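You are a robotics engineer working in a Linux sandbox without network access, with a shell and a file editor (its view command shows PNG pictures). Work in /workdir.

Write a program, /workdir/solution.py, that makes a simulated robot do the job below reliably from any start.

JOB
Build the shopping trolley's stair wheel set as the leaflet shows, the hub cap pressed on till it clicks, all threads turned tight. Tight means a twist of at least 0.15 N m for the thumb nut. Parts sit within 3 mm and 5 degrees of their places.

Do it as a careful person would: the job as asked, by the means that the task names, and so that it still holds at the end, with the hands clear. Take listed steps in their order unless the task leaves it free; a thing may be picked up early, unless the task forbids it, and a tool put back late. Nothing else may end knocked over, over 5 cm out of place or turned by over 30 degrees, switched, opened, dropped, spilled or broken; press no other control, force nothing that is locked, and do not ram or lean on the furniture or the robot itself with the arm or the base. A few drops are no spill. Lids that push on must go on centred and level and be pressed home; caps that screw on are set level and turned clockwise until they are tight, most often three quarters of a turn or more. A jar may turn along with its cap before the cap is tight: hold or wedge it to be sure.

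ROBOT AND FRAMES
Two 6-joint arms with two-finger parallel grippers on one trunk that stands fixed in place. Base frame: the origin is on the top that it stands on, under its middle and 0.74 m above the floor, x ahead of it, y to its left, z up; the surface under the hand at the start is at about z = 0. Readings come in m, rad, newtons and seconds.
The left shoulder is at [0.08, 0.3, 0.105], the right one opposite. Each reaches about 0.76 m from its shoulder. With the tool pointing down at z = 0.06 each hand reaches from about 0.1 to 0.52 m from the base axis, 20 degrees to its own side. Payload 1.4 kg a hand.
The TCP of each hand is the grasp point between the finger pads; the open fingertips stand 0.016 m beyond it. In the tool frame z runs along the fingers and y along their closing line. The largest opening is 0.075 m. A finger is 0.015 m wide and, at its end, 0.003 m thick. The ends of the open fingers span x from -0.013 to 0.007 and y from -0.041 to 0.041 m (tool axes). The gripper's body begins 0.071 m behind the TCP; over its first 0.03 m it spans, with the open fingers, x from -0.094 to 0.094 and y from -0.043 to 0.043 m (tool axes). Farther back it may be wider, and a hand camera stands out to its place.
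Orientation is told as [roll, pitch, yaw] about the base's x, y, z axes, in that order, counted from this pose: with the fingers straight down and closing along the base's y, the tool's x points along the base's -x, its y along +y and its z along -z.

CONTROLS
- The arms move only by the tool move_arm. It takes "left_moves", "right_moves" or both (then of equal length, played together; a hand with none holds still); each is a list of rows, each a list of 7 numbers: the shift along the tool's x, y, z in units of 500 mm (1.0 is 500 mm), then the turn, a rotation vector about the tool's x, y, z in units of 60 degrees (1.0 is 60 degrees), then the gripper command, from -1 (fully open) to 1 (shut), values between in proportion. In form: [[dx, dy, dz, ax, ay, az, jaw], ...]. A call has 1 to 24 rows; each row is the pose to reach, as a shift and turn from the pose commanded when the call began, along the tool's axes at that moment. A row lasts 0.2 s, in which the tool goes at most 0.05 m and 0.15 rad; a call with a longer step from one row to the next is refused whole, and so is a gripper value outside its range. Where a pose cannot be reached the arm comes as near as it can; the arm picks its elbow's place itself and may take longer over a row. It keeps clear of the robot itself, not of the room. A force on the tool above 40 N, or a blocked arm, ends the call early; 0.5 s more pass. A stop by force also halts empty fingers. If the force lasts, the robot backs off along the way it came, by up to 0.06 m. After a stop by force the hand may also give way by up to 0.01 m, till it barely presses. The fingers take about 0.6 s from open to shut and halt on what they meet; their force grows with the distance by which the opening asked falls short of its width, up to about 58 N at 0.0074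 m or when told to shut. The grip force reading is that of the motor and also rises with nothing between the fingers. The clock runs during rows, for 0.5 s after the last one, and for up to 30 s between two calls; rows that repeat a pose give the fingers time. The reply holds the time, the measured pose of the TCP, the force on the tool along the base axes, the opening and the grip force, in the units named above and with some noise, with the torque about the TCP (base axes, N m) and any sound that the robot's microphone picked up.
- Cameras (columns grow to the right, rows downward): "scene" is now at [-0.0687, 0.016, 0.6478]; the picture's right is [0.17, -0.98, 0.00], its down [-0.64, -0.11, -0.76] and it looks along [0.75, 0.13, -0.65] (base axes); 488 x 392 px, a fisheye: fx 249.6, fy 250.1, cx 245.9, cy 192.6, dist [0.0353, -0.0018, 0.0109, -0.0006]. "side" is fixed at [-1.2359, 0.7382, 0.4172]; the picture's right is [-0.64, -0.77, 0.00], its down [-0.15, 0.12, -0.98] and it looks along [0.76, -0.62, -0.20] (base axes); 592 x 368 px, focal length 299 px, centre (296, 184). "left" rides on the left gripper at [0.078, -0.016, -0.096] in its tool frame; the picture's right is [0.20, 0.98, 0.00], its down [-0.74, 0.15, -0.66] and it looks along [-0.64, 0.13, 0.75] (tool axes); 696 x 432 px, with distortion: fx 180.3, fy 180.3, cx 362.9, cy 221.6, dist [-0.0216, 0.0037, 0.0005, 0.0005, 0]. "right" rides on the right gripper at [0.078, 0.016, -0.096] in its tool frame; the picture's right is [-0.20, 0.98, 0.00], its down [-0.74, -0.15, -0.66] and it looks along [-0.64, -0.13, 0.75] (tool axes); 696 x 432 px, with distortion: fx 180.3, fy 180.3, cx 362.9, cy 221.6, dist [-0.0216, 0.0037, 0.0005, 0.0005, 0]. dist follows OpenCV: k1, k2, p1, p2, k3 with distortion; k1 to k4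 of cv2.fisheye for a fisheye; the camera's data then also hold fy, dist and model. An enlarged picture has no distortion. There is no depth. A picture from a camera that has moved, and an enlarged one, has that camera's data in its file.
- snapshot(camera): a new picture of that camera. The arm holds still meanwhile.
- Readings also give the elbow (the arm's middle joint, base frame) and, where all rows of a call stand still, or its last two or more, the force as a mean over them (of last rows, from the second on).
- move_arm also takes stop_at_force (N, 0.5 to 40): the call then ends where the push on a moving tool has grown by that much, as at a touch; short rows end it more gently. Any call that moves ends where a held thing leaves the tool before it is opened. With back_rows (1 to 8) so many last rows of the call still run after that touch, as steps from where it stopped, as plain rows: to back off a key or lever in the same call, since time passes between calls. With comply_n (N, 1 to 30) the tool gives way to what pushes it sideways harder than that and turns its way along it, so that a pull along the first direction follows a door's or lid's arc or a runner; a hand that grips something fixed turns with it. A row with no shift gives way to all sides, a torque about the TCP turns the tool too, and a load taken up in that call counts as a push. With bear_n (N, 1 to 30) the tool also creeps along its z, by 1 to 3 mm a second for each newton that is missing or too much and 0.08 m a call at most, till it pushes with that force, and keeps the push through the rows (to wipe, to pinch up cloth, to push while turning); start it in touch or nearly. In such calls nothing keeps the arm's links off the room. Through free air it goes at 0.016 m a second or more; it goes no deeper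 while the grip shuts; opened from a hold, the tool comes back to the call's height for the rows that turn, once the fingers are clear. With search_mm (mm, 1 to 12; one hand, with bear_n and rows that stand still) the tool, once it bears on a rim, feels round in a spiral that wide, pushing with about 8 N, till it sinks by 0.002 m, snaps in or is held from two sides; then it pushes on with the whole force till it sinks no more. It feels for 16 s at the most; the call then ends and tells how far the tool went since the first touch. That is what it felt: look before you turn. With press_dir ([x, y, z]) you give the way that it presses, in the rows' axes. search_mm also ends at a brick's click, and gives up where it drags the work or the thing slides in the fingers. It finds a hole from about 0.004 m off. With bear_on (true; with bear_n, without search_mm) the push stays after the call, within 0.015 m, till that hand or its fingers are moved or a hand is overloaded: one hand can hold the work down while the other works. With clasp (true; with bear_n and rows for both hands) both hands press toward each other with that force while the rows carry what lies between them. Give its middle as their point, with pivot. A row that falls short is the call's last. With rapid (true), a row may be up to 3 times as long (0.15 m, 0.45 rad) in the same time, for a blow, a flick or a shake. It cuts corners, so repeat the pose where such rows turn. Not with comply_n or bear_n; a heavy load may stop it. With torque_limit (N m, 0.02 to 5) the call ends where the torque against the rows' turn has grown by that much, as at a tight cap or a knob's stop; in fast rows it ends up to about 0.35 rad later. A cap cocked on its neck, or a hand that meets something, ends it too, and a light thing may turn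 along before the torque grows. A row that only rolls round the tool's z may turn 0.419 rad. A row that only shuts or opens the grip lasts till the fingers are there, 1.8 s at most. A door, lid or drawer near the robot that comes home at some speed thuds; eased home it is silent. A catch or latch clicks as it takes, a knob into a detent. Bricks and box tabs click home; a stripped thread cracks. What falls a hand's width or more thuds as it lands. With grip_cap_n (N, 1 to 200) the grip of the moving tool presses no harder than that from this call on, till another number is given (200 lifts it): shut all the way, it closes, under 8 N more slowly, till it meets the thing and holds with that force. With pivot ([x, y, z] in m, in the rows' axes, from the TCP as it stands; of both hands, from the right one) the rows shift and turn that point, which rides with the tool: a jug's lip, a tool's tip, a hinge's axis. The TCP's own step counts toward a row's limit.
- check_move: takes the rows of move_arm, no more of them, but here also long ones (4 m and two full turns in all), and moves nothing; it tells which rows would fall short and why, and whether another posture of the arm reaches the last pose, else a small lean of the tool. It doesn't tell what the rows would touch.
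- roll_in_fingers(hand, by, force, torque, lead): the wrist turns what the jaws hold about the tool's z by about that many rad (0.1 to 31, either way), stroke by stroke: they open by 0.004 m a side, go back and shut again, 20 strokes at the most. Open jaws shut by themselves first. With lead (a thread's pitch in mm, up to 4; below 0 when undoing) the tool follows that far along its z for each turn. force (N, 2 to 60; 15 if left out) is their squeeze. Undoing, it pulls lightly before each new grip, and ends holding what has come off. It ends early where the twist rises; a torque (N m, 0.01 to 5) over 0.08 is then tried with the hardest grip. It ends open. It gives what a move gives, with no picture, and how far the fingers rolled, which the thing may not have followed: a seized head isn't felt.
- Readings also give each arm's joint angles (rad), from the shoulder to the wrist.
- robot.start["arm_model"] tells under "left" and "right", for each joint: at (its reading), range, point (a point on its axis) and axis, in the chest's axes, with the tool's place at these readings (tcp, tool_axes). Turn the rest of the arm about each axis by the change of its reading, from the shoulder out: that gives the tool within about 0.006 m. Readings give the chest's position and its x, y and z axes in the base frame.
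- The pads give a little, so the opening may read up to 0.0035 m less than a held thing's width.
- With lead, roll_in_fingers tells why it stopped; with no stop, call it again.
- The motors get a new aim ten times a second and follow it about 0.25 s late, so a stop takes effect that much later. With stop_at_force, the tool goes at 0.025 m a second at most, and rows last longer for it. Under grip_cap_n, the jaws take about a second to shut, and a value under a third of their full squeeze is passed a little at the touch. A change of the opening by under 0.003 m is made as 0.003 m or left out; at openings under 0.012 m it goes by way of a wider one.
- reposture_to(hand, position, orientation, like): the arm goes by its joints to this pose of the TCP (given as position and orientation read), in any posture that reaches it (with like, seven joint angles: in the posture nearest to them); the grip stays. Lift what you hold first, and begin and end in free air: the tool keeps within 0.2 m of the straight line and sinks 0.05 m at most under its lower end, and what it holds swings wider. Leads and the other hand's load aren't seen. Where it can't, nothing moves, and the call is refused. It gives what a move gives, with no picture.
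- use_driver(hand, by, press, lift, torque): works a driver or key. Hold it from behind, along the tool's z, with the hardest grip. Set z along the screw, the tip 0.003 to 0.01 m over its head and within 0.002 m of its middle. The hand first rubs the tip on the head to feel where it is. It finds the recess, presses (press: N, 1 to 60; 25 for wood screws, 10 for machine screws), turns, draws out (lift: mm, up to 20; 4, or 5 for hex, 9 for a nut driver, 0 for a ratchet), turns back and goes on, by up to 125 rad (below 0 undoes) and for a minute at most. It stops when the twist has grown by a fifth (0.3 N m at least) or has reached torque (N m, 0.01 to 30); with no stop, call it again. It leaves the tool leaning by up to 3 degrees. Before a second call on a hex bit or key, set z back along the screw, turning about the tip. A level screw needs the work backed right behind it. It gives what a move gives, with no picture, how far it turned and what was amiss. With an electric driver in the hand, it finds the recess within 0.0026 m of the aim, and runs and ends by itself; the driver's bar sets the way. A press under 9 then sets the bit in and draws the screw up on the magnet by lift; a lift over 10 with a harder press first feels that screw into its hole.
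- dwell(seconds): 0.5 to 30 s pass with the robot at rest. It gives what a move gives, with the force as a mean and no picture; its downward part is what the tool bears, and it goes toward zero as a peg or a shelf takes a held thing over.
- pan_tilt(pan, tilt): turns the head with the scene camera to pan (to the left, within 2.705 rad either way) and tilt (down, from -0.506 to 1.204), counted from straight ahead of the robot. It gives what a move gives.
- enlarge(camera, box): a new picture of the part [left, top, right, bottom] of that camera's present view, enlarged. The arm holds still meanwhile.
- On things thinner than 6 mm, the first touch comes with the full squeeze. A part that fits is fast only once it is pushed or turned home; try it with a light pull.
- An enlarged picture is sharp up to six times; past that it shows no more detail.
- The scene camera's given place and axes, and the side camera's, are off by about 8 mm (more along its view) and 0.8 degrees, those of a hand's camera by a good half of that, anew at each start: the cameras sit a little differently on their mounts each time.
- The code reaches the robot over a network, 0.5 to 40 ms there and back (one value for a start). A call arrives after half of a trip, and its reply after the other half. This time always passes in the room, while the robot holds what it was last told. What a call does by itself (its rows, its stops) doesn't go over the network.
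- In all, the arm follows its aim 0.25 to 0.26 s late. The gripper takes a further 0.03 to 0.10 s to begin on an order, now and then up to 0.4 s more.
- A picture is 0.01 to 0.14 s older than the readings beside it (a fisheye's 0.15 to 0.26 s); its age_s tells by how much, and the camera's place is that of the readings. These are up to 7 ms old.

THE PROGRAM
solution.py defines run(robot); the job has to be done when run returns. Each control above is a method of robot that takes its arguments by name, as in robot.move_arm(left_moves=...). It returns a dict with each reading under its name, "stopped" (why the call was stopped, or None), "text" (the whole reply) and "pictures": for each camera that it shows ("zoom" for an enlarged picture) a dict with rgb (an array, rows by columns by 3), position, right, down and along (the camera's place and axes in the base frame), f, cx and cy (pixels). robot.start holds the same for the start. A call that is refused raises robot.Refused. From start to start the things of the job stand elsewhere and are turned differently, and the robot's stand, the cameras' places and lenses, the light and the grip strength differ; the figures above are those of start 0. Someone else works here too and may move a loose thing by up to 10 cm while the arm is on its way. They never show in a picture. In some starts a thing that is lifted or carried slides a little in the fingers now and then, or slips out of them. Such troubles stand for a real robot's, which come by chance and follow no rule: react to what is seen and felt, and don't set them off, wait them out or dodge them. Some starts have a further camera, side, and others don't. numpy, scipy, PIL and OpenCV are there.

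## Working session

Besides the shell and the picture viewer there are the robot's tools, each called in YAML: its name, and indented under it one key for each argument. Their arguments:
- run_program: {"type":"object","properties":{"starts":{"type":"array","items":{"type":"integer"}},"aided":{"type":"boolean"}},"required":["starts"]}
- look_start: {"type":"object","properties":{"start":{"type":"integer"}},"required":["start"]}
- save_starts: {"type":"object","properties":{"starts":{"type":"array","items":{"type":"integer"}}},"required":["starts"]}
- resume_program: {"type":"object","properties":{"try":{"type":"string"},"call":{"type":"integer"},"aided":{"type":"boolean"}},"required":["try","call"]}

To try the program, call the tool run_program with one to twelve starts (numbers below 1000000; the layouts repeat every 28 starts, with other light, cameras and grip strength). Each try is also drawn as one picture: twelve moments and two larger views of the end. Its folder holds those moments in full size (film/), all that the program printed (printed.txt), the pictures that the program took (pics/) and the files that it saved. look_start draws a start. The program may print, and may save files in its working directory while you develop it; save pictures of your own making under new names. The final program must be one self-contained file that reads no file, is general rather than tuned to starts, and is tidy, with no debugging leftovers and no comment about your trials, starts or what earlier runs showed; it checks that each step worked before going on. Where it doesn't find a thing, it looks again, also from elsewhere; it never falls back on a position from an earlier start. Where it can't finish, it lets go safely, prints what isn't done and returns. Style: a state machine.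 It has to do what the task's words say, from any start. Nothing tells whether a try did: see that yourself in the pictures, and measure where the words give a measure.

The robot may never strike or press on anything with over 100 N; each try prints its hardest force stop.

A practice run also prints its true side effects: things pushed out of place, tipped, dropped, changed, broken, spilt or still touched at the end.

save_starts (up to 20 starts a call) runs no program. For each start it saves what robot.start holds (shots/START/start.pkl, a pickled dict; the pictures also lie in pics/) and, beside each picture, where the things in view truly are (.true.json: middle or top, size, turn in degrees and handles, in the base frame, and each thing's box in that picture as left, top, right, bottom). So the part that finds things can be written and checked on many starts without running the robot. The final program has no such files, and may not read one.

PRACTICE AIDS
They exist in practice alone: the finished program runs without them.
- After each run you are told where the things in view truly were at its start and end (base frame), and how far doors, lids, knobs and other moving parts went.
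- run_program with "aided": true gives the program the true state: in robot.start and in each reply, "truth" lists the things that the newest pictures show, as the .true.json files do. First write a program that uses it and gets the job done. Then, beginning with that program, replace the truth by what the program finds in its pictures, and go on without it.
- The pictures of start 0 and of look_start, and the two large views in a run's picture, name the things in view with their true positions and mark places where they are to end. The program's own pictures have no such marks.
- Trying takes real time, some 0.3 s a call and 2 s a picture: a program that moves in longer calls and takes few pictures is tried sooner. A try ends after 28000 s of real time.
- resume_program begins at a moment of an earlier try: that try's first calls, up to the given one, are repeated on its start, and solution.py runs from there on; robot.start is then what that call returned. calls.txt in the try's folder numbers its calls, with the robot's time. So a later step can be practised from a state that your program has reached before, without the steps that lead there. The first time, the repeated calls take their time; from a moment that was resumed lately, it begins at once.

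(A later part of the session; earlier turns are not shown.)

```bash
cd /workdir && cat src/40_arm.py
```

```text
# ---------------------------------------------------------------------------------------------
# The robot
# ---------------------------------------------------------------------------------------------

class Rig:
    """The robot, with its latest readings and its cameras."""

    def __init__(self, robot):
        self.robot, self.readings = robot, robot.start
        self.lenses = {name: dict(data, size=np.array(np.shape(data["rgb"])[1::-1]), rgb=None)
                       for name, data in robot.start["pictures"].items()}

    def call(self, control, **arguments):
        try:
            reply = getattr(self.robot, control)(**arguments)
        except self.robot.Refused as refusal:
            raise Trouble(f"{control} was refused: {refusal}") from refusal
        if "left_position" in reply:
            self.readings = reply
        return reply

    def enlarge(self, camera, directions):
        """An enlarged picture that takes in these directions (camera axes), as far as it can."""
        lens = self.lenses[camera]
        aside = norm(directions[:, :2], axis=1, keepdims=True) + 1e-9
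        angle = np.minimum(np.arctan2(aside, directions[:, 2:]), 1.15)
        radius = angle if lens.get("model") == "fisheye" else np.tan(angle)
        radius = radius * (1 + lens["dist"][0] * radius ** 2 + lens["dist"][1] * radius ** 4)
        pixels = directions[:, :2] / aside * radius * lens["f"] + (lens["cx"], lens["cy"])
        low, high = np.clip([pixels.min(0), pixels.max(0)], 0, lens["size"])
        shape = lens["size"] if camera != "scene" else np.full(2, lens["size"].min())
        half = shape / 2 * np.clip(((high - low) / shape).max(), 1 / 6, 1)
        middle = np.clip((low + high) / 2, half, lens["size"] - half)
        box = [int(round(value)) for value in np.r_[middle - half, middle + half]]
        return self.call("enlarge", camera=camera, box=box)["pictures"]["zoom"]

    def scan(self):
        """Pictures of the head camera that cover the table between them."""
        pictures = []
        for pan, tilt in [(1.3, 0.78), (0.65, 0.78), (0, 0.78), (-0.65, 0.78), (-1.3, 0.78),
                          (-0.9, 1.13), (0, 1.13), (0.9, 1.13)]:
            self.call("pan_tilt", pan=pan, tilt=tilt)
            data = self.enlarge("scene", np.array([(-0.34, 0, 1), (0.34, 0, 1)]))
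            pictures.append(Picture(data, camera_frame(data)))
        return pictures


Sighting = namedtuple("Sighting", "joints read thing seen doubt")
Sighting.__doc__ = """A thing on the table as the hand's camera saw it, for the calibration."""


class Arm:
    """One arm. Poses are true ones, unless named 'read': as the motors tell them."""
    USED = [0, 1, 3, 4, 5, 6]
    STIFFNESS = np.array([80, 80, 80, 10, 10, 6.5])     # N m per rad
    OPEN = 75.0
    CRUISE = 128.0
    # The errors: six joint offsets, the base's tilt about x and y, the shoulder's sag with reach,
    # and an offset of the tool.
    ERROR_MEAN = np.r_[np.zeros(7), -0.9 * DEG, np.zeros(7)]
    ERROR_SPREAD = np.r_[np.array([0.7, 2, 2, 3, 3, 3, 0.4, 0.4, 0.3]) * DEG, 1, 1, 1,
                         np.full(3, 0.25 * DEG)]

    def __init__(self, rig, hand):
        self.rig, self.hand = rig, hand
        start = rig.readings
        model, chest = start["arm_model"][hand], np.eye(4)
        chest[:3, :3] = np.array(start["chest axes"]).T
        chest[:3, 3] = 1000 * np.array(start["chest position"])
        self.zero = np.array(model["at"])[self.USED]
        self.limits = np.array(model["range"])[self.USED].T
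        self.points = carry(chest, 1000 * np.array(model["point"])[self.USED])
        self.axes = np.array(model["axis"])[self.USED] @ chest[:3, :3].T
        self.axes /= norm(self.axes, axis=1, keepdims=True)
        self.tool_at_zero = chest @ frame(1000 * np.array(model["tcp"]), Rotation.from_matrix(
            np.array(model["tool_axes"]).T).as_rotvec())
        self.base = self.points[0, :2]
        self.read_mount = inv(self.read) @ camera_frame(start["pictures"][hand])
        self.mount = self.read_mount
        self.error, self.sightings = self.ERROR_MEAN, []
        self.mounted = self.calibrated = False
        self.aim, self.asked_opening = self.read, self.OPEN

    # -- readings

    def reading(self, name):
        return np.array(self.rig.readings[f"{self.hand}_{name}"], float)

    @property
    def read(self):
        spin = Rotation.from_euler("xyz", self.reading("orientation")).as_rotvec()
        return frame(1000 * self.reading("position"), spin) @ FINGERS_DOWN

    @property
    def joints(self):
        return self.reading("joint angles")[self.USED]

    @property
    def opening(self):
        return 1000 * float(self.reading("gripper_width"))

    @property
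    def tool(self):
        return self.correction(self.joints) @ self.read

    @property
    def push(self):
        """How hard the tool presses down. It grows by about 0.8 N for each mm that the aim sinks
        under a tool that is held up."""
        return self.reading("wrist_force")[2]

    @property
    def twist(self):
        """How hard the tool turns clockwise, friction included."""
        return self.reading("ft_torque")[2]

    # -- kinematics

    def chain(self, joints):
        """The tool's frame, and the frames of the links."""
        turns = frame(spin=self.axes * (joints - self.zero)[:, None])
        turns[:, :3, 3] = self.points - np.einsum("kij,kj->ki", turns[:, :3, :3], self.points)
        links = [HOME]
        for turn in turns:
            links.append(links[-1] @ turn)
        return links[-1] @ self.tool_at_zero, np.array(links[:-1])

    def correction(self, joints, error=None):
        """What turns the read pose into the true one, at these joint angles."""
        error = self.error if error is None else error
        read = self.chain(joints)[0]
        bent = joints + error[:6]
        bent[1] += error[8] * (norm(read[:2, 3] - self.base) - 280) / 100
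        foot = frame(self.points[0])
        return (foot @ frame(spin=(error[6], error[7], 0)) @ inv(foot) @ self.chain(bent)[0]
                @ offset(error[9:]) @ inv(read))

    def slopes(self, joints):
        """The tool's frame, and how it shifts and turns with each joint."""
        tool, links = self.chain(joints)
        axes = np.einsum("kij,kj->ki", links[:, :3, :3], self.axes)
        points = np.einsum("kij,kj->ki", links[:, :3, :3], self.points) + links[:, :3, 3]
        return tool, np.cross(axes, tool[:3, 3] - points), axes

    def solve(self, read, joints=None):
        """The joint angles that come nearest to a read pose, and by how many mm they miss it."""
        if joints is None:
            joints = np.array([heading(read[:2, 3] - self.base) * self.axes[0, 2],
                               0.3, 1.6, 1.2, np.pi / 2, 0])
        for _ in range(40):
            tool, shifts, turns = self.slopes(joints)
            miss = np.r_[read[:3, 3] - tool[:3, 3], 200 * offset_of(read @ inv(tool))[3:]]
            if norm(miss) < 0.02:
                break
            slope = np.c_[shifts, 200 * turns].T
            change = np.linalg.solve(slope.T @ slope + 20 * np.eye(6), slope.T @ miss)
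            change *= min(1, 0.5 / np.abs(change).max())
            joints = np.clip(joints + change, self.limits[0] + 0.03, self.limits[1] - 0.03)
        return joints, norm(miss)

    def read_for(self, pose):
        """The read pose at which the tool truly stands at this pose, with its joint angles and
        by how much they miss."""
        read, joints = pose, None
        for _ in range(3):
            joints, miss = self.solve(read, joints)
            read = inv(self.correction(joints)) @ pose
        return read, joints, miss

    def bearing_down(self, pose, force, moment=(0, 0, 0)):
        """The aim with which the soft joints, held at this pose, exert this force (N) and this
        moment (N m)."""
        read, joints, _ = self.read_for(pose)
        tool, shifts, turns = self.slopes(joints)
        bent = joints + (shifts @ force / 1000 + turns @ moment) / self.STIFFNESS
        return self.chain(bent)[0] @ inv(tool) @ read

    def reaches(self, pose):
        _, joints, miss = self.read_for(pose)
        return miss < 0.5 and joints[2] > 0.45

    def accepts(self, poses):
        """Asks the robot whether the arm gets to these poses without meeting the robot itself."""
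        rows = self.rows_for([self.read_for(pose)[0] for pose in poses])
        return "every row" in self.rig.call("check_move", **{f"{self.hand}_moves": rows})["text"]

    def bearing(self, pose):
        return heading(pose[:2, 3] - self.base)

    # -- moving

    def rows_for(self, reads):
        units = np.r_[[500] * 3, [np.pi / 3] * 3]
        jaw = float(np.clip(1 - 2 * self.asked_opening / self.OPEN, -1, 1))
        return [[*(offset_of(inv(self.aim) @ read) / units).round(7).tolist(), jaw]
                for read in reads]

    def play(self, reads, **options):
        """Runs through read poses, one a row."""
        for first in range(0, len(reads), 24):
            part = reads[first:first + 24]
            reply = self.rig.call("move_arm", **{f"{self.hand}_moves": self.rows_for(part)},
                                  **options)
            self.aim = part[-1]
            if reply["stopped"] or "out of reach" in reply["text"]:
                self.aim = self.read
                raise Trouble(f"the {self.hand} arm stopped short: {reply['stopped'] or 'reach'}")
        return reply

    @staticmethod
    def paced(way, pace):
        """Rows along a way of poses, at most pace mm apart, starting and ending gently."""
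        steps = [offset_of(inv(a) @ b) for a, b in zip(way, way[1:])]
        marks = np.cumsum([0] + [max(norm(s[:3]) / pace, norm(s[3:]) / 0.11, 1e-6) for s in steps])
        count = int(np.ceil(1.25 * marks[-1]))
        share = np.arange(1, count + 1) / count
        share -= 0.25 * np.sin(2 * np.pi * share) / (2 * np.pi)
        places = np.interp(share * marks[-1], marks, np.arange(len(way)))
        legs = np.minimum(places.astype(int), len(way) - 2)
        return [between(way[leg], way[leg + 1], place - leg) for leg, place in zip(legs, places)]

    def move(self, pose, pace=20.0, **options):
        """Goes straight to a pose."""
        read = self.read_for(pose)[0]
        return self.play(self.paced([self.aim, read], pace) + [read], **options)

    def aloft(self, pose):
        """The pose at cruising height above this one, leaning outward if the reach needs it."""
        high = raised(pose, max(0.0, self.CRUISE - pose[2, 3]))
        outward = (pose[:2, 3] - self.base) / norm(pose[:2, 3] - self.base)
        for lean in np.arange(0, 50, 4) * DEG:
            leaning = high.copy()
            leaning[:3, :3] = (frame(spin=lean * np.cross((*outward, 0), (0, 0, 1))) @ high)[:3, :3]
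            if self.reaches(leaning):
                return leaning
        raise Trouble("the place is out of reach")

    def travel(self, goal):
        """Rises to cruising height, swings round the arm's base and sinks to the goal."""
        here = self.correction(self.joints) @ self.aim
        ends = [self.aloft(here), self.aloft(goal)]
        bearings = [self.bearing(end) for end in ends]
        rolls = [self.read_for(end)[1][5] for end in ends]
        near, far = (frame(spin=(0, 0, -bearing)) @ frame((*-self.base, 0)) @ end
                     @ frame(spin=(0, 0, roll)) for bearing, end, roll in zip(bearings, ends, rolls))
        way, sweep, twirl = [ends[0]], bearings[1] - bearings[0], rolls[1] - rolls[0]
        for share in np.linspace(0, 1, 3 + int(4 * abs(sweep) + abs(twirl)))[1:-1]:
            via = between(near, far, share) @ frame(spin=(0, 0, -rolls[0] - share * twirl))
            via[0, 3] = max(via[0, 3], 190.0) if abs(sweep) > 0.2 else via[0, 3]
            way.append(frame((*self.base, 0), (0, 0, bearings[0] + share * sweep)) @ via)
        reads = [self.read_for(pose)[0] for pose in way + [ends[1], goal]]
        self.play(self.paced([self.aim] + reads, 30.0) + reads[-1:])
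        if norm(self.tool[:3, 3] - goal[:3, 3]) > 12:
            raise Trouble(f"the {self.hand} hand did not get to its place")

    def nudge(self, pose, gain=1.0, sink=0.0):
        """Shifts the aim by what the tool still lacks to a pose, since soft joints trail it, and
        lowers it by sink."""
        read, wanted = self.read, inv(self.correction(self.joints)) @ pose
        aim = raised(self.aim @ offset(gain * offset_of(inv(read) @ wanted)), -sink)
        return self.play(self.paced([self.aim, aim], 6.0) + [aim])

    def settle(self, pose, within=0.5, tries=6):
        """Nudges the tool in free air until it stands at a pose."""
        for _ in range(tries):
            lack = pose[:3, 3] - self.tool[:3, 3]
            turn = norm(offset_of(inv(self.tool) @ pose)[3:])
            if norm(lack[:2]) < within and abs(lack[2]) < 1.5 * within and turn < 0.5 * DEG:
                break
            self.nudge(pose, 0.9)

    def relieve(self):
        """Takes the push off the tool."""
        for _ in range(2):
            self.play(self.paced([self.aim, self.read], 8.0) + [self.read])

    def press(self, pose, force):
        """Bears down with this force on what holds the tool at a pose."""
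        aim = self.bearing_down(pose, (0, 0, -force))
        return self.play(self.paced([self.aim, aim], 6.0) + [aim])

    def rise(self, height):
        self.move(raised(self.tool, height), 10.0)

    def park(self, inward=0.0):
        """Draws the hand back and up, swung by this angle toward the other arm."""
        bearing = -inward * np.sign(self.base[1])
        self.travel(frame((*self.base, 0), (0, 0, bearing)) @ tool_pose((320, 0, 340), 0, 65 * DEG))

    def jaws(self, opening, **options):
        self.asked_opening = opening
        return self.play([self.aim], **options)

    # -- seeing

    def look(self, points, border=6.0):
        """An enlarged picture of these points and of the border round them."""
        local = carry(inv(self.tool @ self.mount), points)
        corners = border * np.array([(-1, -1, 0), (-1, 1, 0), (1, -1, 0), (1, 1, 0)])
        data = self.rig.enlarge(self.hand, (local[:, None] + corners).reshape(-1, 3))
        read = camera_frame(data) @ inv(self.read_mount)
        picture = Picture(data, self.correction(self.joints) @ read @ self.mount)
        picture.read, picture.tool = read, picture.camera @ inv(self.mount)
        picture.fingers = [(Fingers(self.opening), picture.tool)]
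        return picture

    def calibrate_mount(self):
        """Finds where the camera truly sits, from the open fingers. Tells whether it did."""
        picture = self.look(carry(self.tool, [(7, y, z) for y in (-55, 55) for z in (15, -30)]), 10)
        picture.camera = self.read_mount
        found = fit([picture], [(Fingers(self.opening), HOME)], HOME,
                    [8, 8, 8, 0.3 * DEG, 0.3 * DEG, 0.3 * DEG], [12, 12, 16, 0, 0, 0],
                    pivot=self.read_mount)
        if found.match < 0.6:
            return False
        self.mount = inv(found.pose) @ self.read_mount
        return True

    def calibrate_joints(self, leeway):
        """Fits the arm's errors so that all sightings of a thing show it at one place on the
        table, within about leeway mm of where it was thought to be."""
        play = np.diag(np.square(np.r_[0.35, 0.35, 0.3, np.array([0.15, 0.15, 0.1]) * DEG]))
        weights = [inv(np.linalg.cholesky(one.doubt + play)) for one in self.sightings]
        things = list({id(one.thing): one.thing for one in self.sightings}.values())
        groups = [[id(thing) for thing in things].index(id(one.thing)) for one in self.sightings]
        count = len(self.error)

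        def poses(values):
            return [thing.pose @ frame((x, y, 0), (0, 0, yaw * DEG))
                    for thing, (x, y, yaw) in zip(things, values[count:].reshape(-1, 3))]

        def misses(values):
            error, places = self.ERROR_MEAN + values[:count] * self.ERROR_SPREAD, poses(values)
            return np.concatenate([values[:count], values[count:] / leeway] + [
                weight @ offset_of(inv(places[group]) @ self.correction(one.joints, error)
                                   @ one.read @ self.mount @ one.seen)
                for one, weight, group in zip(self.sightings, weights, groups)])

        start = np.r_[(self.error - self.ERROR_MEAN) / self.ERROR_SPREAD, np.zeros(3 * len(things))]
        result = least_squares(misses, start, loss="soft_l1", f_scale=3, max_nfev=15)
        self.error = self.ERROR_MEAN + result.x[:count] * self.ERROR_SPREAD
        for thing, pose in zip(things, poses(result.x)):
            thing.pose = pose
        log("calibration", np.sqrt(np.mean(result.fun[len(start):] ** 2)), self.error[:9] / DEG)
```

```bash
cd /workdir && cat src/60_bench.py
```

```text
# ---------------------------------------------------------------------------------------------
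# What is known of the table, how it is measured, and where the hands can go
# ---------------------------------------------------------------------------------------------

TURNS = (0, 0.3, -0.3, 0.6, -0.6, 0.9, -0.9, 1.2, -1.2, 1.5, -1.5)
LEANS = np.array([0, 6, 12, 18, 24, 30, 36]) * DEG
PIN_RANGE = 160.0, 390.0    # from the arm's base: here the hand can turn freely over a pin


def grip_pose(thing, yaw, lean=0.0):
    """The tool's pose for taking a thing."""
    half = (thing.kind.height - thing.kind.tips) / 2
    pinch = carry(thing.pose, (0, 0, thing.kind.tips + half * np.cos(lean) + 6.5 * np.sin(lean)))
    return tool_pose(pinch, yaw, lean) @ frame((-0.5, 0, half - Fingers.tip))


class Bench:
    """One arm does the work; the other, the helper, holds the set while nuts are tightened."""

    def __init__(self, robot):
        self.rig = Rig(robot)
        self.arm, self.helper = (Arm(self.rig, hand) for hand in ("left", "right"))
        self.axle = None        # the axle plate, with all that is on it
        self.loose = []         # the other parts
        self.pegs = []          # the bare pegs of the board
        self.part = None        # the part that is being worked on
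        self.seat = None        # its place, in the axle plate's frame
        self.held = None        # its pose in the tool's frame
        self.yaw = 0.0          # the hand's yaw over the seat
        self.pressed = None     # the nut on which the helper presses

    @property
    def in_hand(self):
        return self.held is not None and self.part in self.loose

    def missing(self):
        """The kinds of which not all parts are known."""
        known = [thing.kind for thing in self.loose + [self.axle] + self.axle.carried]
        return [kind for kind in LEAFLET if known.count(kind) < len(kind.seats)]

    def obstacles(self, *but):
        """The shapes of all that stands on the table, but for some things."""
        things = [thing for thing in self.loose + [self.axle] if thing not in but]
        pegs = self.pegs + [level(thing.pose) for thing in things
                            if thing.kind.stand and thing.pose[2, 3] > 6]
        return [piece for thing in things for piece in thing.placed] + [(PEG, peg) for peg in pegs]

    # -- seeing

    def hiders(self, picture, thing):
        """All that may stand between the camera and a thing."""
        pieces = list(picture.fingers)
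        if self.in_hand:
            self.part.pose = picture.tool @ self.held
        if self.pressed:
            pieces.append((Fingers(0), self.helper.tool))
        return pieces + [piece for other in self.loose + [self.axle]
                         if other is not thing and apart(other.pose, thing.pose) < 200
                         for piece in other.placed]

    def sight(self, thing, slack):
        """Measures a thing that stands within slack mm of its known place. Gives the picture, or
        None if the thing is not there."""
        turn = 0 if thing.kind.round else np.clip(slack / 2, 1.5, 20)
        picture = self.arm.look(extent(thing.placed), slack + 4)
        hiders = self.hiders(picture, thing)
        fits = [fit([picture], thing.body, along_sight(thing.pose, picture.eye, stand)
                    if thing.kind.stand else level(thing.pose), six_of(slack, 0.4, 0.3, turn + 0.01),
                    six_of(slack, 0, 0, turn), hiders=hiders) for stand in {thing.kind.stand, 0}]
        found = max(fits, key=lambda one: one.match + 0.005 * one.pose[2, 3])
        if found.match < 0.55 or found.count < 15:
            return None
        thing.pose = found.pose
        return picture

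    def sight_axle(self, slack):
        """Measures the axle plate, and looks farther if it has been moved."""
        start = self.axle.pose
        picture = self.sight(self.axle, slack) or self.sight(self.axle, 35)
        for shift in product((0, -70, 70), repeat=2):
            if picture:
                return picture
            self.axle.pose = frame((*shift, 0)) @ start
            picture = self.sight(self.axle, 45) and self.sight(self.axle, 4)
        if picture:
            return picture
        self.axle.pose = start
        raise Trouble("the axle plate is not to be seen")

    def sight_seated(self, part):
        """Measures how a part sits on the axle plate. Tells whether it is there."""
        axle, picture = self.axle, self.sight_axle(4)
        rest = Thing(axle.kind, axle.pose, [other for other in axle.carried if other is not part])
        play = 0.2 if part.kind is THUMB_NUT else 0.6
        found = fit([picture], part.body, axle.pose @ part.pose,
                    six_of(play, 2, 0.7, 0.01 if part.kind.round else 0.5), six_of(play, 6, 0, 0),
                    hiders=self.hiders(picture, axle) + rest.placed)
        if found.match > 0.5:
            part.pose = inv(axle.pose) @ found.pose
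        log("SITS", part.kind.name, six(inv(self.seat) @ part.pose), truth_of(self, part))
        return found.match > 0.5

    def fit_held(self, picture, held, sliding):
        """Fits the part in the fingers: near a pose, or free to have slid from it."""
        spread = [3, 0.5, 3, 0.7, 5, 2] if sliding else [1, 0.5, 0.15, 0.5, 1.5, 2]
        turns = np.array([DEG, DEG, 1e-4 if self.part.kind.round else DEG])
        found = fit([picture], self.part.body, picture.tool @ held, np.r_[1, 1, 1, turns] * spread,
                    [5, 0, 7, 0, 0, 0] if sliding else [3, 2, 0, 0, 0, 0],
                    pivot=picture.tool @ frame((0, 0, 10)), hiders=picture.fingers)
        return found._replace(pose=inv(picture.tool) @ found.pose)

    def sight_held(self, bias=None):
        """Measures how the part lies in the fingers. Right after the grip its height is known, so
        that tells the bias of a free fit, by which later slides are measured. Gives the bias."""
        arm, kind = self.arm, self.part.kind
        if abs(arm.opening - kind.width + 1) > 4:
            raise Trouble(f"the {kind.name} is not in the fingers")
        picture = arm.look(extent(placed(kind.body, arm.tool @ self.held)), 10)
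        firm, free = (self.fit_held(picture, self.held, sliding) for sliding in (False, True))
        if bias is None:
            bias = np.clip(firm.pose[2, 3] - free.pose[2, 3], -1.5, 1.5)
        slide = free.pose[2, 3] + bias - self.held[2, 3]
        if free.match > firm.match + 0.1 or (abs(slide) > 0.9 and free.match > firm.match - 0.02):
            log("SLID", slide, six(inv(self.held) @ free.pose))
            firm = self.fit_held(picture, raised(free.pose, bias), False)
        if firm.match < 0.5:
            raise Trouble(f"the {kind.name} does not lie in the fingers as it should")
        self.held = firm.pose
        log("held", six(self.held))
        return bias

    def add_sighting(self, arm, thing, slack, leeway):
        """Improves an arm's calibration by one view of a thing. Tells whether it saw the thing."""
        picture = arm.look(extent(thing.placed), slack + 10)
        found = fit([picture], thing.body, thing.pose, six_of(slack, slack / 3, slack / 8, 5),
                    six_of(slack, 0, 0, 8), hiders=picture.fingers)
        if found.match < 0.6:
            return False
        arm.sightings.append(Sighting(arm.joints, picture.read, thing,
                                      inv(picture.camera) @ found.pose, found.doubt))
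        arm.calibrate_joints(leeway)
        return True

    def foot(self):
        """How far the held part's foot is off its seat's axis, and its height."""
        lack = inv(self.on_axis(0) @ self.held) @ self.arm.tool @ self.held
        turn = 0 if self.part.kind.round else abs(heading(lack[:, 0])) * Star.arm
        log("foot", six(lack), "push %.1f" % self.arm.push)
        return norm(lack[:2, 3]) + 0.5 * turn, lack[2, 3]

    # -- planning

    def lookout(self, place):
        """A pose near the arm's base from which the hand's camera sees a place."""
        distance = norm(place[:2] - self.arm.base)
        out = np.clip(distance - 30, 180, 320)
        lean = max(0.0, np.arctan2(distance - out + 80, 224) - 28 * DEG)
        return (frame((*self.arm.base, 0), (0, 0, heading(place[:2] - self.arm.base)))
                @ tool_pose((out, 0, Arm.CRUISE), 0, lean))

    def has_room(self, pose, width, rise):
        """Whether the hand, opened for this width, can sink to a pose from rise mm above it."""
        arm = self.arm
        hand = carry(pose, Fingers(width + 18).hull())
        if (hand[:, 2].min() < 1.5 or inside(self.obstacles(self.part), hand, 3).any()
                or not arm.reaches(pose) or not arm.reaches(raised(pose, rise))):
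            return False
        inward = frame(np.r_[8 * (arm.base - pose[:2, 3]) / norm(arm.base - pose[:2, 3]), -6])
        return arm.accepts([arm.aloft(pose), raised(pose, rise), pose, inward @ pose])

    def seat_pose(self, held, yaw, height):
        """The tool's pose that holds the part upright over its seat, its foot at this height."""
        kind = self.part.kind
        mouth = self.axle.pose @ raised(self.seat, kind.entry - self.seat[2, 3])
        upright = level(mouth, mouth[2, 3] + height - kind.entry)
        lack = yaw - heading(-(upright @ inv(held))[:, 0])
        if not kind.round:
            lack = THIRD * np.round(lack / THIRD)
        return upright @ frame(spin=(0, 0, lack)) @ inv(held)

    def on_axis(self, height):
        return self.seat_pose(self.held, self.yaw, height)

    def plan_seating(self, held):
        """The hand's yaw for putting on a part that it holds so; None if there is none."""
        kind, height = self.part.kind, self.seat[2, 3]
        for turn in TURNS if kind.round else (0, 1.0, -1.0):
            yaw = self.arm.bearing(self.axle.pose @ self.seat) + turn
            if self.has_room(self.seat_pose(held, yaw, height), kind.width, kind.entry + 8 - height):
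                return yaw
        return None

    def plan_grip(self):
        """The hand's yaw and lean for taking the part."""
        part = self.part
        for lean, turn in product(LEANS, TURNS):
            yaw = self.arm.bearing(part.pose) + turn
            pose = grip_pose(part, yaw, lean)
            if self.has_room(pose, part.kind.width, 35) and (
                    part.kind.round or self.plan_seating(inv(pose) @ part.pose) is not None):
                return yaw, lean
        raise Trouble(f"there is no room to take the {part.kind.name}")

    def plan_stroke(self):
        """The yaws at which the longest clockwise stroke round the seat's pin starts and ends."""
        bearing, runs = self.arm.bearing(self.axle.pose @ self.seat), [[]]
        for yaw in bearing + np.linspace(1.55, -1.55, 11):
            pose = self.seat_pose(self.held, yaw, self.seat[2, 3] - 2)
            if self.arm.reaches(raised(pose, 20)) and self.arm.accepts([raised(pose, 20), pose]):
                runs[-1].append(yaw)
            else:
                runs.append([])
        longest = max(runs, key=len)
        log("stroke range", np.array(longest) - bearing)
        if len(longest) < 3:
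            raise Trouble("there is no room to turn the nut")
        return longest[0], longest[-1]

    def plan_place(self, nuts):
        """The pose nearest to its own at which the axle plate's pins are all in easy reach. If
        nuts are given, one of them is to point at the helper: that one is given with the pose."""
        hub, radius = self.axle.pose[:2, 3], Star.arm + (WHEEL.radius if nuts else Star.tip)
        shifts = np.arange(-80, 81, 8.0)
        x, y, turn = np.array(list(product(shifts, shifts, np.linspace(-2.4, 2.4, 49)))).T
        poses = frame(np.c_[x, y, 0 * x]) @ self.axle.pose @ frame(spin=np.outer(turn, (0, 0, 1)))
        hubs, pins = poses[:, :2, 3], (poses[:, None] @ np.array(AXLES))[..., :2, 3]
        reach = norm(pins - self.arm.base, axis=2)
        awkward = np.maximum(PIN_RANGE[0] - reach, 0) + np.maximum(reach - PIN_RANGE[1], 0)
        others = KDTree(extent(self.obstacles(self.axle))[:, :2])
        crowded = np.maximum(radius + 6 - others.query(hubs)[0],
                             WHEEL.radius + 6 - others.query(pins)[0].min(1)).clip(0)
        cost = norm(hubs - hub, axis=1) + 12 * np.abs(turn) + 20 * crowded
        plans = [] if nuts else [(cost + 4 * awkward.max(1), None)]
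        for nut in nuts:
            pin = int(np.argmin([apart(nut.pose, axle) for axle in AXLES]))
            askew = np.abs(wrapped(heading((pins[:, pin] - hubs).T)
                                   - heading((self.helper.base - hubs).T)))
            plans.append((cost + 4 * np.delete(awkward, pin, 1).max(1)
                          + 400 * np.maximum(askew - 0.2, 0), nut))
        cost, nut = min(plans, key=lambda plan: plan[0].min())
        return level(poses[cost.argmin()]), nut

    def pressing_pose(self, nut):
        """The pose in which the helper's shut fingers touch the top of a nut. They come in flat and
        on edge, to leave the other hand room."""
        top = self.axle.pose @ raised(nut.pose, NUT.height)
        leaning = tool_pose(top[:3, 3], self.helper.bearing(top), 52 * DEG)
        rolled = min((leaning @ frame(spin=(0, 0, roll)) for roll in (-np.pi / 2, np.pi / 2)),
                     key=lambda pose: pose[0, 0])
        return rolled @ frame((-1.5, 2.8 * np.sign(rolled[2, 1]), -Fingers.tip))
```

```bash
cd /workdir && cat src/70_job.py
```

```text
# ---------------------------------------------------------------------------------------------
# The job, as a state machine: each state gives the next one
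# ---------------------------------------------------------------------------------------------

PITCH = 1.25        # of the pins' thread
CAUGHT = 62.6       # a nut with its foot below this height has caught the thread
TIGHT = 0.28        # N m on top of the running twist; 0.15 is asked
OUTLOOKS = 8        # how many ways there are to look for a missing part
PATIENCE = 6        # how many troubles in a row are borne


class Job(Bench):
    def __init__(self, robot):
        super().__init__(robot)
        self.todo = [(kind, seat) for kind in LEAFLET[1:] for seat in kind.seats]
        self.leads = []             # where parts seem to be
        self.head_error = HOME      # what puts the head camera's leads right
        self.outlook = 1
        self.arranged = False
        self.troubles = self.tries = 0

    def run(self, state):
        for _ in range(2000):
            try:
                state = self.step(state)
            except Trouble as trouble:
                print(f"In '{state.__name__}': {trouble}.")
                self.troubles += 1
                state = (None if state in (self.give_up, self.finish) else
                         self.recover if self.troubles <= PATIENCE else self.give_up)
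            if state is None:
                break
        for kind, _ in self.todo:
            print(f"Not done: a {kind.name} is not put on.")
        for _ in self.slack_nuts():
            print("Not done: a thumb nut is not tight.")

    def step(self, state):
        return state()

    def slack_nuts(self):
        return [part for part in (self.axle.carried if self.axle else [])
                if part.kind is THUMB_NUT and not part.tight]

    # -- getting to know the table

    def survey(self):
        """Finds the plates with the head camera. The arm nearer to the axle plate is to work."""
        arms = self.arm, self.helper
        for arm in arms:
            arm.park()
        if self.troubles:
            arms[self.troubles % 2].park(0.9)
        self.leads = detect(self.rig.scan(), LEAFLET)
        plates = [next((lead for lead in self.leads if lead.kind is kind), None)
                  for kind in (AXLE_PLATE, OUTER_PLATE)]
        log("leads", [(lead.kind.name[:5], truth_of(self, lead)) for lead in self.leads])
        if None in plates:
            raise Trouble("the plates are not to be seen")
        self.axle, self.loose = plates[0], plates[1:]
        self.arm, self.helper = sorted(arms, key=lambda arm: norm(arm.base - plates[0].pose[:2, 3]))
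        self.helper.park()
        return self.calibrate

    def calibrate(self):
        """Views the two plates from several sides, to learn the errors of the arm's readings."""
        arm, axle, outer = self.arm, self.axle, self.loose[0]
        guesses, arm.sightings = {axle: axle.pose, outer: outer.pose}, []
        for thing, turn, lean, height, ahead in [
                (outer, 0, 10, 128, 0), (outer, 0.8, 10, 128, 0), (outer, -0.8, 10, 128, 0),
                (outer, 0, 30, 110, 50), (outer, 0, 0, 80, -30), (axle, 0, 0, 120, 20),
                (axle, 1.0, 0, 110, 20), (axle, -1.0, 0, 110, 20), (axle, 0, 25, 128, 50)]:
            pose = (frame((*thing.pose[:2, 3], height), (0, 0, arm.bearing(thing.pose) + turn))
                    @ tool_pose((ahead, 0, 0), 0, lean * DEG))
            pose = pose if arm.reaches(pose) else arm.aloft(pose)
            if arm.accepts([pose]):
                arm.travel(pose)
                arm.mounted = arm.mounted or arm.calibrate_mount()
                seen = sum(one.thing is thing for one in arm.sightings)
                self.add_sighting(arm, thing, (55, 25, 15)[min(seen, 2)], 100)
        seen = [one.thing for one in arm.sightings]
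        if not arm.mounted or len(seen) < 4 or axle not in seen or outer not in seen:
            raise Trouble("the hand's camera did not see the plates well enough")
        self.head_error = frame(np.mean([thing.pose[:3, 3] - guess[:3, 3]
                                         for thing, guess in guesses.items()], axis=0))
        for lead in self.leads:
            lead.pose = self.head_error @ lead.pose
        arm.calibrated = True
        log("plates", truth_of(self, axle), truth_of(self, outer), "head", self.head_error[:3, 3])
        return self.choose

    def search(self):
        """Looks for missing parts, each time from somewhere else."""
        arm, outlook = self.arm, self.outlook
        self.outlook += 1
        if outlook < 2:
            arm.park(0.9 * outlook)
            self.leads = detect(self.rig.scan(), self.missing())
            for lead in self.leads:
                lead.pose = self.head_error @ lead.pose
        else:
            bearing = np.linspace(-1.3, 1.2, OUTLOOKS - 2)[outlook - 2]
            sector = frame((*arm.base, 0), (0, 0, bearing))
            arm.travel(self.lookout(carry(sector, (230, 0, 0))))
            self.leads = detect([arm.look(carry(sector, [(out, -70, 0), (out + 130, 70, 0)]), 30)
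                                 for out in (130, 260)], self.missing())
        log("leads", [(lead.kind.name[:5], truth_of(self, lead)) for lead in self.leads])
        return self.choose

    def verify(self):
        """Follows up the best lead with the hand's camera."""
        lead, known = self.leads.pop(0), self.loose + [self.axle]
        if lead.kind in self.missing() and not any(overlap(lead, thing) for thing in known):
            self.leads = [other for other in self.leads
                          if other.kind is not lead.kind or not overlap(other, lead)]
            self.arm.asked_opening = Arm.OPEN
            self.arm.travel(self.arm.aloft(self.lookout(lead.pose[:3, 3])))
            if (self.sight(lead, 24) and self.sight(lead, 3)
                    and not any(overlap(lead, thing) for thing in known)):
                self.loose.append(lead)
            log("verified", lead in self.loose, lead.kind.name, truth_of(self, lead))
        return self.choose

    # -- deciding

    def choose(self):
        self.part, self.held, self.tries = None, None, 0
        if self.missing() and (self.leads or self.outlook < OUTLOOKS) and not self.pressed:
            return self.verify if self.leads else self.search
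        self.leads = []
        slack = self.slack_nuts()
        ready = [nut for nut in slack
                 if nut.pose[2, 3] > CAUGHT or self.pressed not in (None, nut)]
        if ready:
            self.part = ready[0]
            self.seat = min(THUMB_NUT.seats, key=lambda seat: apart(seat, self.part.pose))
            return self.reach_nut
        if self.pressed:
            return self.unhold
        if not self.todo:
            return self.finish
        kind, self.seat = self.todo[0]
        if not self.arranged or (kind is HUB_CAP and slack):
            return self.arrange
        parts = [thing for thing in self.loose if thing.kind is kind]
        if not parts:
            raise Trouble(f"no {kind.name} is to be found")
        self.part = min(parts, key=lambda thing: norm(thing.pose[:2, 3] - self.arm.base))
        return self.approach

    # -- putting a part on

    def approach(self):
        arm, part = self.arm, self.part
        self.grip = self.plan_grip()
        arm.asked_opening = part.kind.width + 18
        for gap, slack in ((20, 15), (5, 4)):
            above = raised(grip_pose(part, *self.grip), part.kind.height - part.kind.tips + gap)
            (arm.travel if gap > 10 else arm.move)(above)
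            arm.settle(above, gap / 5)
            if not self.sight(part, slack):
                self.loose.remove(part)
                raise Trouble(f"the {part.kind.name} is no longer where it was")
        log("part", truth_of(self, part), "grip", self.grip[0] - arm.bearing(part.pose), self.grip[1] / DEG)
        return self.grasp

    def grasp(self):
        arm, part = self.arm, self.part
        pose = grip_pose(part, *self.grip)
        arm.move(pose, 8.0)
        arm.settle(pose, 0.6)
        arm.jaws(0, grip_cap_n=30)
        if part.pose[2, 3] > 6:
            self.pegs.append(level(part.pose))
        self.held = inv(arm.tool) @ part.pose
        self.bias = self.sight_held()
        arm.move(raised(arm.tool, 35), 6.0)
        self.sight_held(self.bias)
        return self.bring

    def bring(self):
        kind = self.part.kind
        if kind is THUMB_NUT:
            self.stroke = self.plan_stroke()
        self.yaw = self.stroke[0] if kind is THUMB_NUT else self.plan_seating(self.held)
        if self.yaw is None:
            raise Trouble(f"there is no room to put the {kind.name} on")
        self.arm.travel(self.on_axis(max(kind.entry, PIN.height) + 10))
        self.sight_held(self.bias)
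        self.sight_axle(8)
        return self.align

    def align(self):
        """Brings the part's foot right over its seat, by the hand's camera."""
        entry = self.part.kind.entry
        for _ in range(16):
            off, height = self.foot()
            if off < 0.7 and height < entry + 3.5:
                break
            self.arm.nudge(self.on_axis(max(entry + 2, height - (15 if off < 3 else 0))), 0.8)
            self.sight_axle(2)
        before = self.held
        self.sight_held(self.bias)
        if self.foot()[0] > 1.5 or apart(before, self.held) > 0.6:
            return self.try_again("the part does not come over its seat")
        return self.enter

    def try_again(self, reason):
        self.tries += 1
        log("AGAIN", reason)
        if self.tries > 3:
            raise Trouble(reason)
        return self.align

    def sink(self, step):
        """Lowers the aim by a step, keeping the part on its axis. Gives the foot's new height."""
        reply = self.arm.nudge(self.on_axis(self.foot()[1]), 0.6, step)
        self.clicked = self.clicked or "click" in reply["text"]
        return self.foot()[1]

    def enter(self):
        """Lowers the part until it is on its pin or stands on it."""
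        arm, kind = self.arm, self.part.kind
        height, free, self.clicked = self.foot()[1], max(arm.push, 0), False
        for _ in range(10):
            if height < kind.entry - 3 or arm.push > free + 6:
                break
            height = self.sink(2.5)
        if kind is THUMB_NUT and abs(height - kind.entry) < 3:
            return self.catch_thread
        if kind is not THUMB_NUT and height < kind.entry - 3:
            return self.push_home
        arm.relieve()
        arm.nudge(self.on_axis(max(height, kind.entry) + 4))
        self.sight_held(self.bias)
        self.sight_axle(2)
        return self.try_again(f"the {kind.name} does not go on")

    def push_home(self):
        arm, snaps = self.arm, self.part.kind is HUB_CAP
        left = self.foot()[1] - self.seat[2, 3]
        for _ in range(30):
            if self.clicked or arm.push > (35 if snaps else 30 if left > 1.2 else 10):
                break
            left = self.sink(8 if left > 8 and arm.push < 24 else 4) - self.seat[2, 3]
        arm.relieve()
        return self.release

    def catch_thread(self):
        self.turn_to(self.stroke[1], self.foot()[1] - 4, 0.146)
        return self.release

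    def release(self):
        arm, part = self.arm, self.part
        part.pose = raised(self.seat, max(0.0, self.foot()[1] - self.seat[2, 3]))
        arm.jaws(part.kind.width + 12)
        self.held = None
        self.loose.remove(part)
        self.axle.carried.append(part)
        arm.rise(30)
        return self.inspect

    def inspect(self):
        """Checks that the part sits where it belongs."""
        part = self.part
        if not self.sight_seated(part):
            self.axle.carried.remove(part)
            raise Trouble(f"the {part.kind.name} did not stay on")
        if part.kind is not THUMB_NUT and part.pose[2, 3] - self.seat[2, 3] > 2:
            return self.regrip
        self.todo.pop(0)
        self.troubles = 0
        return self.choose

    def regrip(self):
        """Takes hold again of a part that sits too high, to push it home."""
        arm, part = self.arm, self.part
        self.tries += 1
        if self.tries > 5:
            print(f"The {part.kind.name} does not go home.")
            return self.give_up
        standing = Thing(part.kind, self.axle.pose @ part.pose)
        pose = grip_pose(standing, heading(-arm.tool[:, 0]), tilt_of(arm.tool @ FINGERS_DOWN))
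        arm.move(pose, 8.0)
        arm.settle(pose, 0.6)
        arm.jaws(0, grip_cap_n=50)
        self.axle.carried.remove(part)
        self.loose.append(part)
        self.held, self.clicked = inv(arm.tool) @ standing.pose, False
        return self.push_home

    # -- turning the nuts

    def turn_to(self, yaw, height, pace=0.29):
        """Turns the hand about the seat's axis."""
        arm = self.arm
        yaws = np.linspace(self.yaw, yaw, 1 + int(np.ceil(abs(yaw - self.yaw) / pace)))
        reads = [arm.read_for(self.seat_pose(self.held, one, height))[0] for one in yaws]
        self.yaw = yaw
        return arm.play(arm.paced([arm.aim, reads[0]], 6.0) + reads[1:] + 2 * reads[-1:], rapid=True)

    def take_nut(self, force):
        """Goes back round the nut with open fingers and grips it. Gives the nut's height."""
        height = self.part.pose[2, 3]
        self.turn_to(self.stroke[0], height)
        self.arm.settle(self.on_axis(height), 1.0, 2)
        self.arm.jaws(0, grip_cap_n=force)
        if abs(self.arm.opening - THUMB_NUT.width + 1) > 4:
            raise Trouble("the nut is not in the fingers")
        return height

    def leave_nut(self):
        self.arm.jaws(THUMB_NUT.width + 14)
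        if not self.sight_seated(self.part):
            self.arm.rise(30)
            self.check_nut()

    def check_nut(self):
        if not self.sight_seated(self.part):
            self.axle.carried.remove(self.part)
            self.todo.insert(0, (THUMB_NUT, self.seat))
            raise Trouble("a nut has come off")

    def reach_nut(self):
        arm, height = self.arm, self.part.pose[2, 3]
        self.held = inv(grip_pose(Thing(THUMB_NUT, HOME), 0))
        self.stroke, self.running = self.plan_stroke(), []
        self.yaw, arm.asked_opening = self.stroke[0], THUMB_NUT.width + 14
        over = self.on_axis(height + 25)
        (arm.move if apart(arm.tool, over) < 15 else arm.travel)(over)
        self.check_nut()
        arm.settle(self.on_axis(height + 15), 1.0)
        return self.wind

    def wind(self):
        """One stroke down the thread, with a grip so light that it slips before it could harm.
        A set that is not held gets only as many strokes as make the nut catch."""
        left = self.part.pose[2, 3] - (self.seat[2, 3] if self.pressed else CAUGHT)
        if left < (0.5 if self.pressed else 0):
            if self.pressed:
                return self.tighten
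            self.arm.rise(30)
            return self.choose
        height = self.take_nut(15)
        self.turn_to(self.stroke[1], height - (1.5 if self.pressed else 5))
        self.running.append(self.arm.twist)
        self.leave_nut()
        promised = PITCH * (self.stroke[0] - self.stroke[1]) / (2 * np.pi)
        self.tries = self.tries + 1 if height - self.part.pose[2, 3] < 0.3 * promised else 0
        if self.tries > 2 and self.pressed and left < 1.5:
            return self.tighten
        if self.tries > 3:
            raise Trouble("the nut does not run down its thread")
        return self.wind

    def tighten(self):
        """Turns the nut on in small steps, with a hard grip, until the twist has grown enough."""
        arm, nut = self.arm, self.part
        running = np.clip(np.median(self.running or [0.06]), 0.0, 0.15)
        for _ in range(5):
            height = self.take_nut(45)
            for yaw in np.arange(self.stroke[0], self.stroke[1], -0.14)[1:]:
                self.turn_to(yaw, height - 1)
                if arm.twist - running > TIGHT:
                    self.rig.call("dwell", seconds=0.5)
                    nut.tight = arm.twist - running > TIGHT - 0.03
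                    if nut.tight:
                        break
            self.leave_nut()
            if nut.tight:
                self.troubles = 0
                arm.rise(30)
                return self.choose
        raise Trouble("the nut does not get tight")

    # -- placing and holding the set

    def arrange(self):
        """Slides the axle plate, by its middle, to where both hands can work on it."""
        arm, axle, slack = self.arm, self.axle, self.slack_nuts()
        nuts = [part for part in axle.carried if part.kind is THUMB_NUT]
        arm.travel(self.lookout(axle.pose[:3, 3]))
        self.sight_axle(8)
        goal, self.to_press = self.plan_place([nut for nut in nuts if nut.tight] or slack)
        turn = heading((inv(axle.pose) @ goal)[:, 0])
        log("arrange", goal[:2, 3] - axle.pose[:2, 3], turn)
        self.arranged = True
        if apart(goal, axle.pose) > 10 or abs(turn) > 0.15:
            self.slide(goal, turn)
        return self.hold if nuts else self.choose

    def slide(self, goal, turn):
        arm, axle = self.arm, self.axle
        kind, height = (OUTER_PLATE, OUTER_PLATE.seats[0][2, 3]) if axle.carried else (axle.kind, 0)

        def grip(pose, yaw):
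            return grip_pose(Thing(kind, level(pose, height + 1)), yaw)

        for yaw in arm.bearing(axle.pose) - turn / 2 + np.array(TURNS):
            if self.has_room(grip(axle.pose, yaw), kind.width, 40) and arm.accepts(
                    [grip(goal, yaw + turn)]):
                break
        else:
            raise Trouble("there is no room to take the axle plate")
        arm.asked_opening = kind.width + 18
        arm.travel(raised(grip(axle.pose, yaw), 75 - height - kind.tips))
        self.sight_axle(4)
        arm.move(raised(grip(axle.pose, yaw), 14), 8.0)
        arm.settle(raised(grip(axle.pose, yaw), 14), 1.0)
        arm.move(grip(axle.pose, yaw), 8.0)
        arm.settle(grip(axle.pose, yaw), 0.8)
        arm.jaws(0, grip_cap_n=30)
        held = inv(arm.tool) @ axle.pose
        try:
            arm.move(goal @ inv(held), 8.0)
        finally:
            axle.pose = level(arm.tool @ held)
        arm.jaws(kind.width + 12)
        arm.rise(75 - height - kind.tips)
        self.sight_axle(10)
        log("arranged", truth_of(self, axle))

    def hold(self):
        """The helper finds the nut that points at it, and presses on it."""
        arm, helper, nut = self.arm, self.helper, self.to_press
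        away = heading(self.axle.pose[:2, 3] - helper.base)
        arm.travel(self.lookout(self.axle.pose[:2, 3] + 110 * np.array([np.cos(away), np.sin(away)])))
        helper.mounted = helper.mounted or helper.calibrate_mount()
        pose, seen = self.pressing_pose(nut), 0
        standing = Thing(AXLE_PLATE, self.axle.pose, self.axle.carried)
        helper.travel(raised(pose, 70))
        for height in (70, 45, 25, 12):
            helper.move(raised(pose, height))
            seen += self.add_sighting(helper, standing, (45, 20, 10, 10)[min(seen, 3)], 0.01)
            if not seen or not helper.mounted:
                raise Trouble("the helper does not see the set")
        helper.jaws(0, grip_cap_n=20)
        helper.settle(raised(pose, 6), 1.5)
        self.pressed = nut
        helper.nudge(raised(pose, -3))
        for force in (4, 9):
            helper.press(pose, force)
            log("HOLD", force, six(inv(pose) @ helper.tool), helper.tool[:3, 3] - pose[:3, 3])
            if norm(helper.tool[:3, 3] - pose[:3, 3]) > 12:
                raise Trouble("the helper's fingers missed the nut")
        return self.choose

    def unhold(self):
        self.lift_helper()
        return self.choose

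    def lift_helper(self):
        helper = self.helper
        if self.pressed:
            helper.relieve()
            self.pressed = None
            helper.rise(40)
        helper.asked_opening = Arm.OPEN
        helper.park()

    # -- troubles, and the end

    def recover(self):
        """Gets the hands clear, and goes on from what is then the case."""
        arm, part = self.arm, self.part
        self.outlook, self.tries = 0, 0
        if not arm.calibrated:
            return self.survey
        arm.relieve()
        if self.in_hand and abs(arm.opening - part.kind.width + 1) < 4:
            off, height = self.foot()
            if off < 3 and height < part.kind.entry - 3:
                return self.release
            arm.move(arm.aloft(arm.tool), 8.0)
            return self.bring
        if self.in_hand:
            self.loose.remove(part)
        arm.jaws(min(arm.opening + 14, Arm.OPEN))
        self.held = None
        arm.move(arm.aloft(arm.tool), 10.0)
        self.lift_helper()
        if part in self.axle.carried and self.todo[0][1] is self.seat:
            return self.inspect
        return self.choose

    def give_up(self):
        """Sets down what is in the hand."""
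        arm = self.arm
        arm.relieve()
        if self.in_hand:
            others = KDTree(extent(self.obstacles(self.part))[:, :2])
            spots = [arm.base + out * np.array([np.cos(bearing), np.sin(bearing)])
                     for out in (220, 270, 320) for bearing in np.linspace(-1, 1, 11)]
            spot = frame((*max(spots, key=lambda xy: others.query(xy)[0]), 0))
            turn = arm.bearing(spot) - heading(-inv(self.held)[:, 0])
            arm.travel(spot @ frame(spin=(0, 0, turn)) @ inv(self.held))
        arm.jaws(min(arm.opening + 14, Arm.OPEN))
        return self.finish

    def finish(self):
        self.lift_helper()
        self.arm.park()


def run(robot):
    job = Job(robot)
    job.run(job.survey)
```

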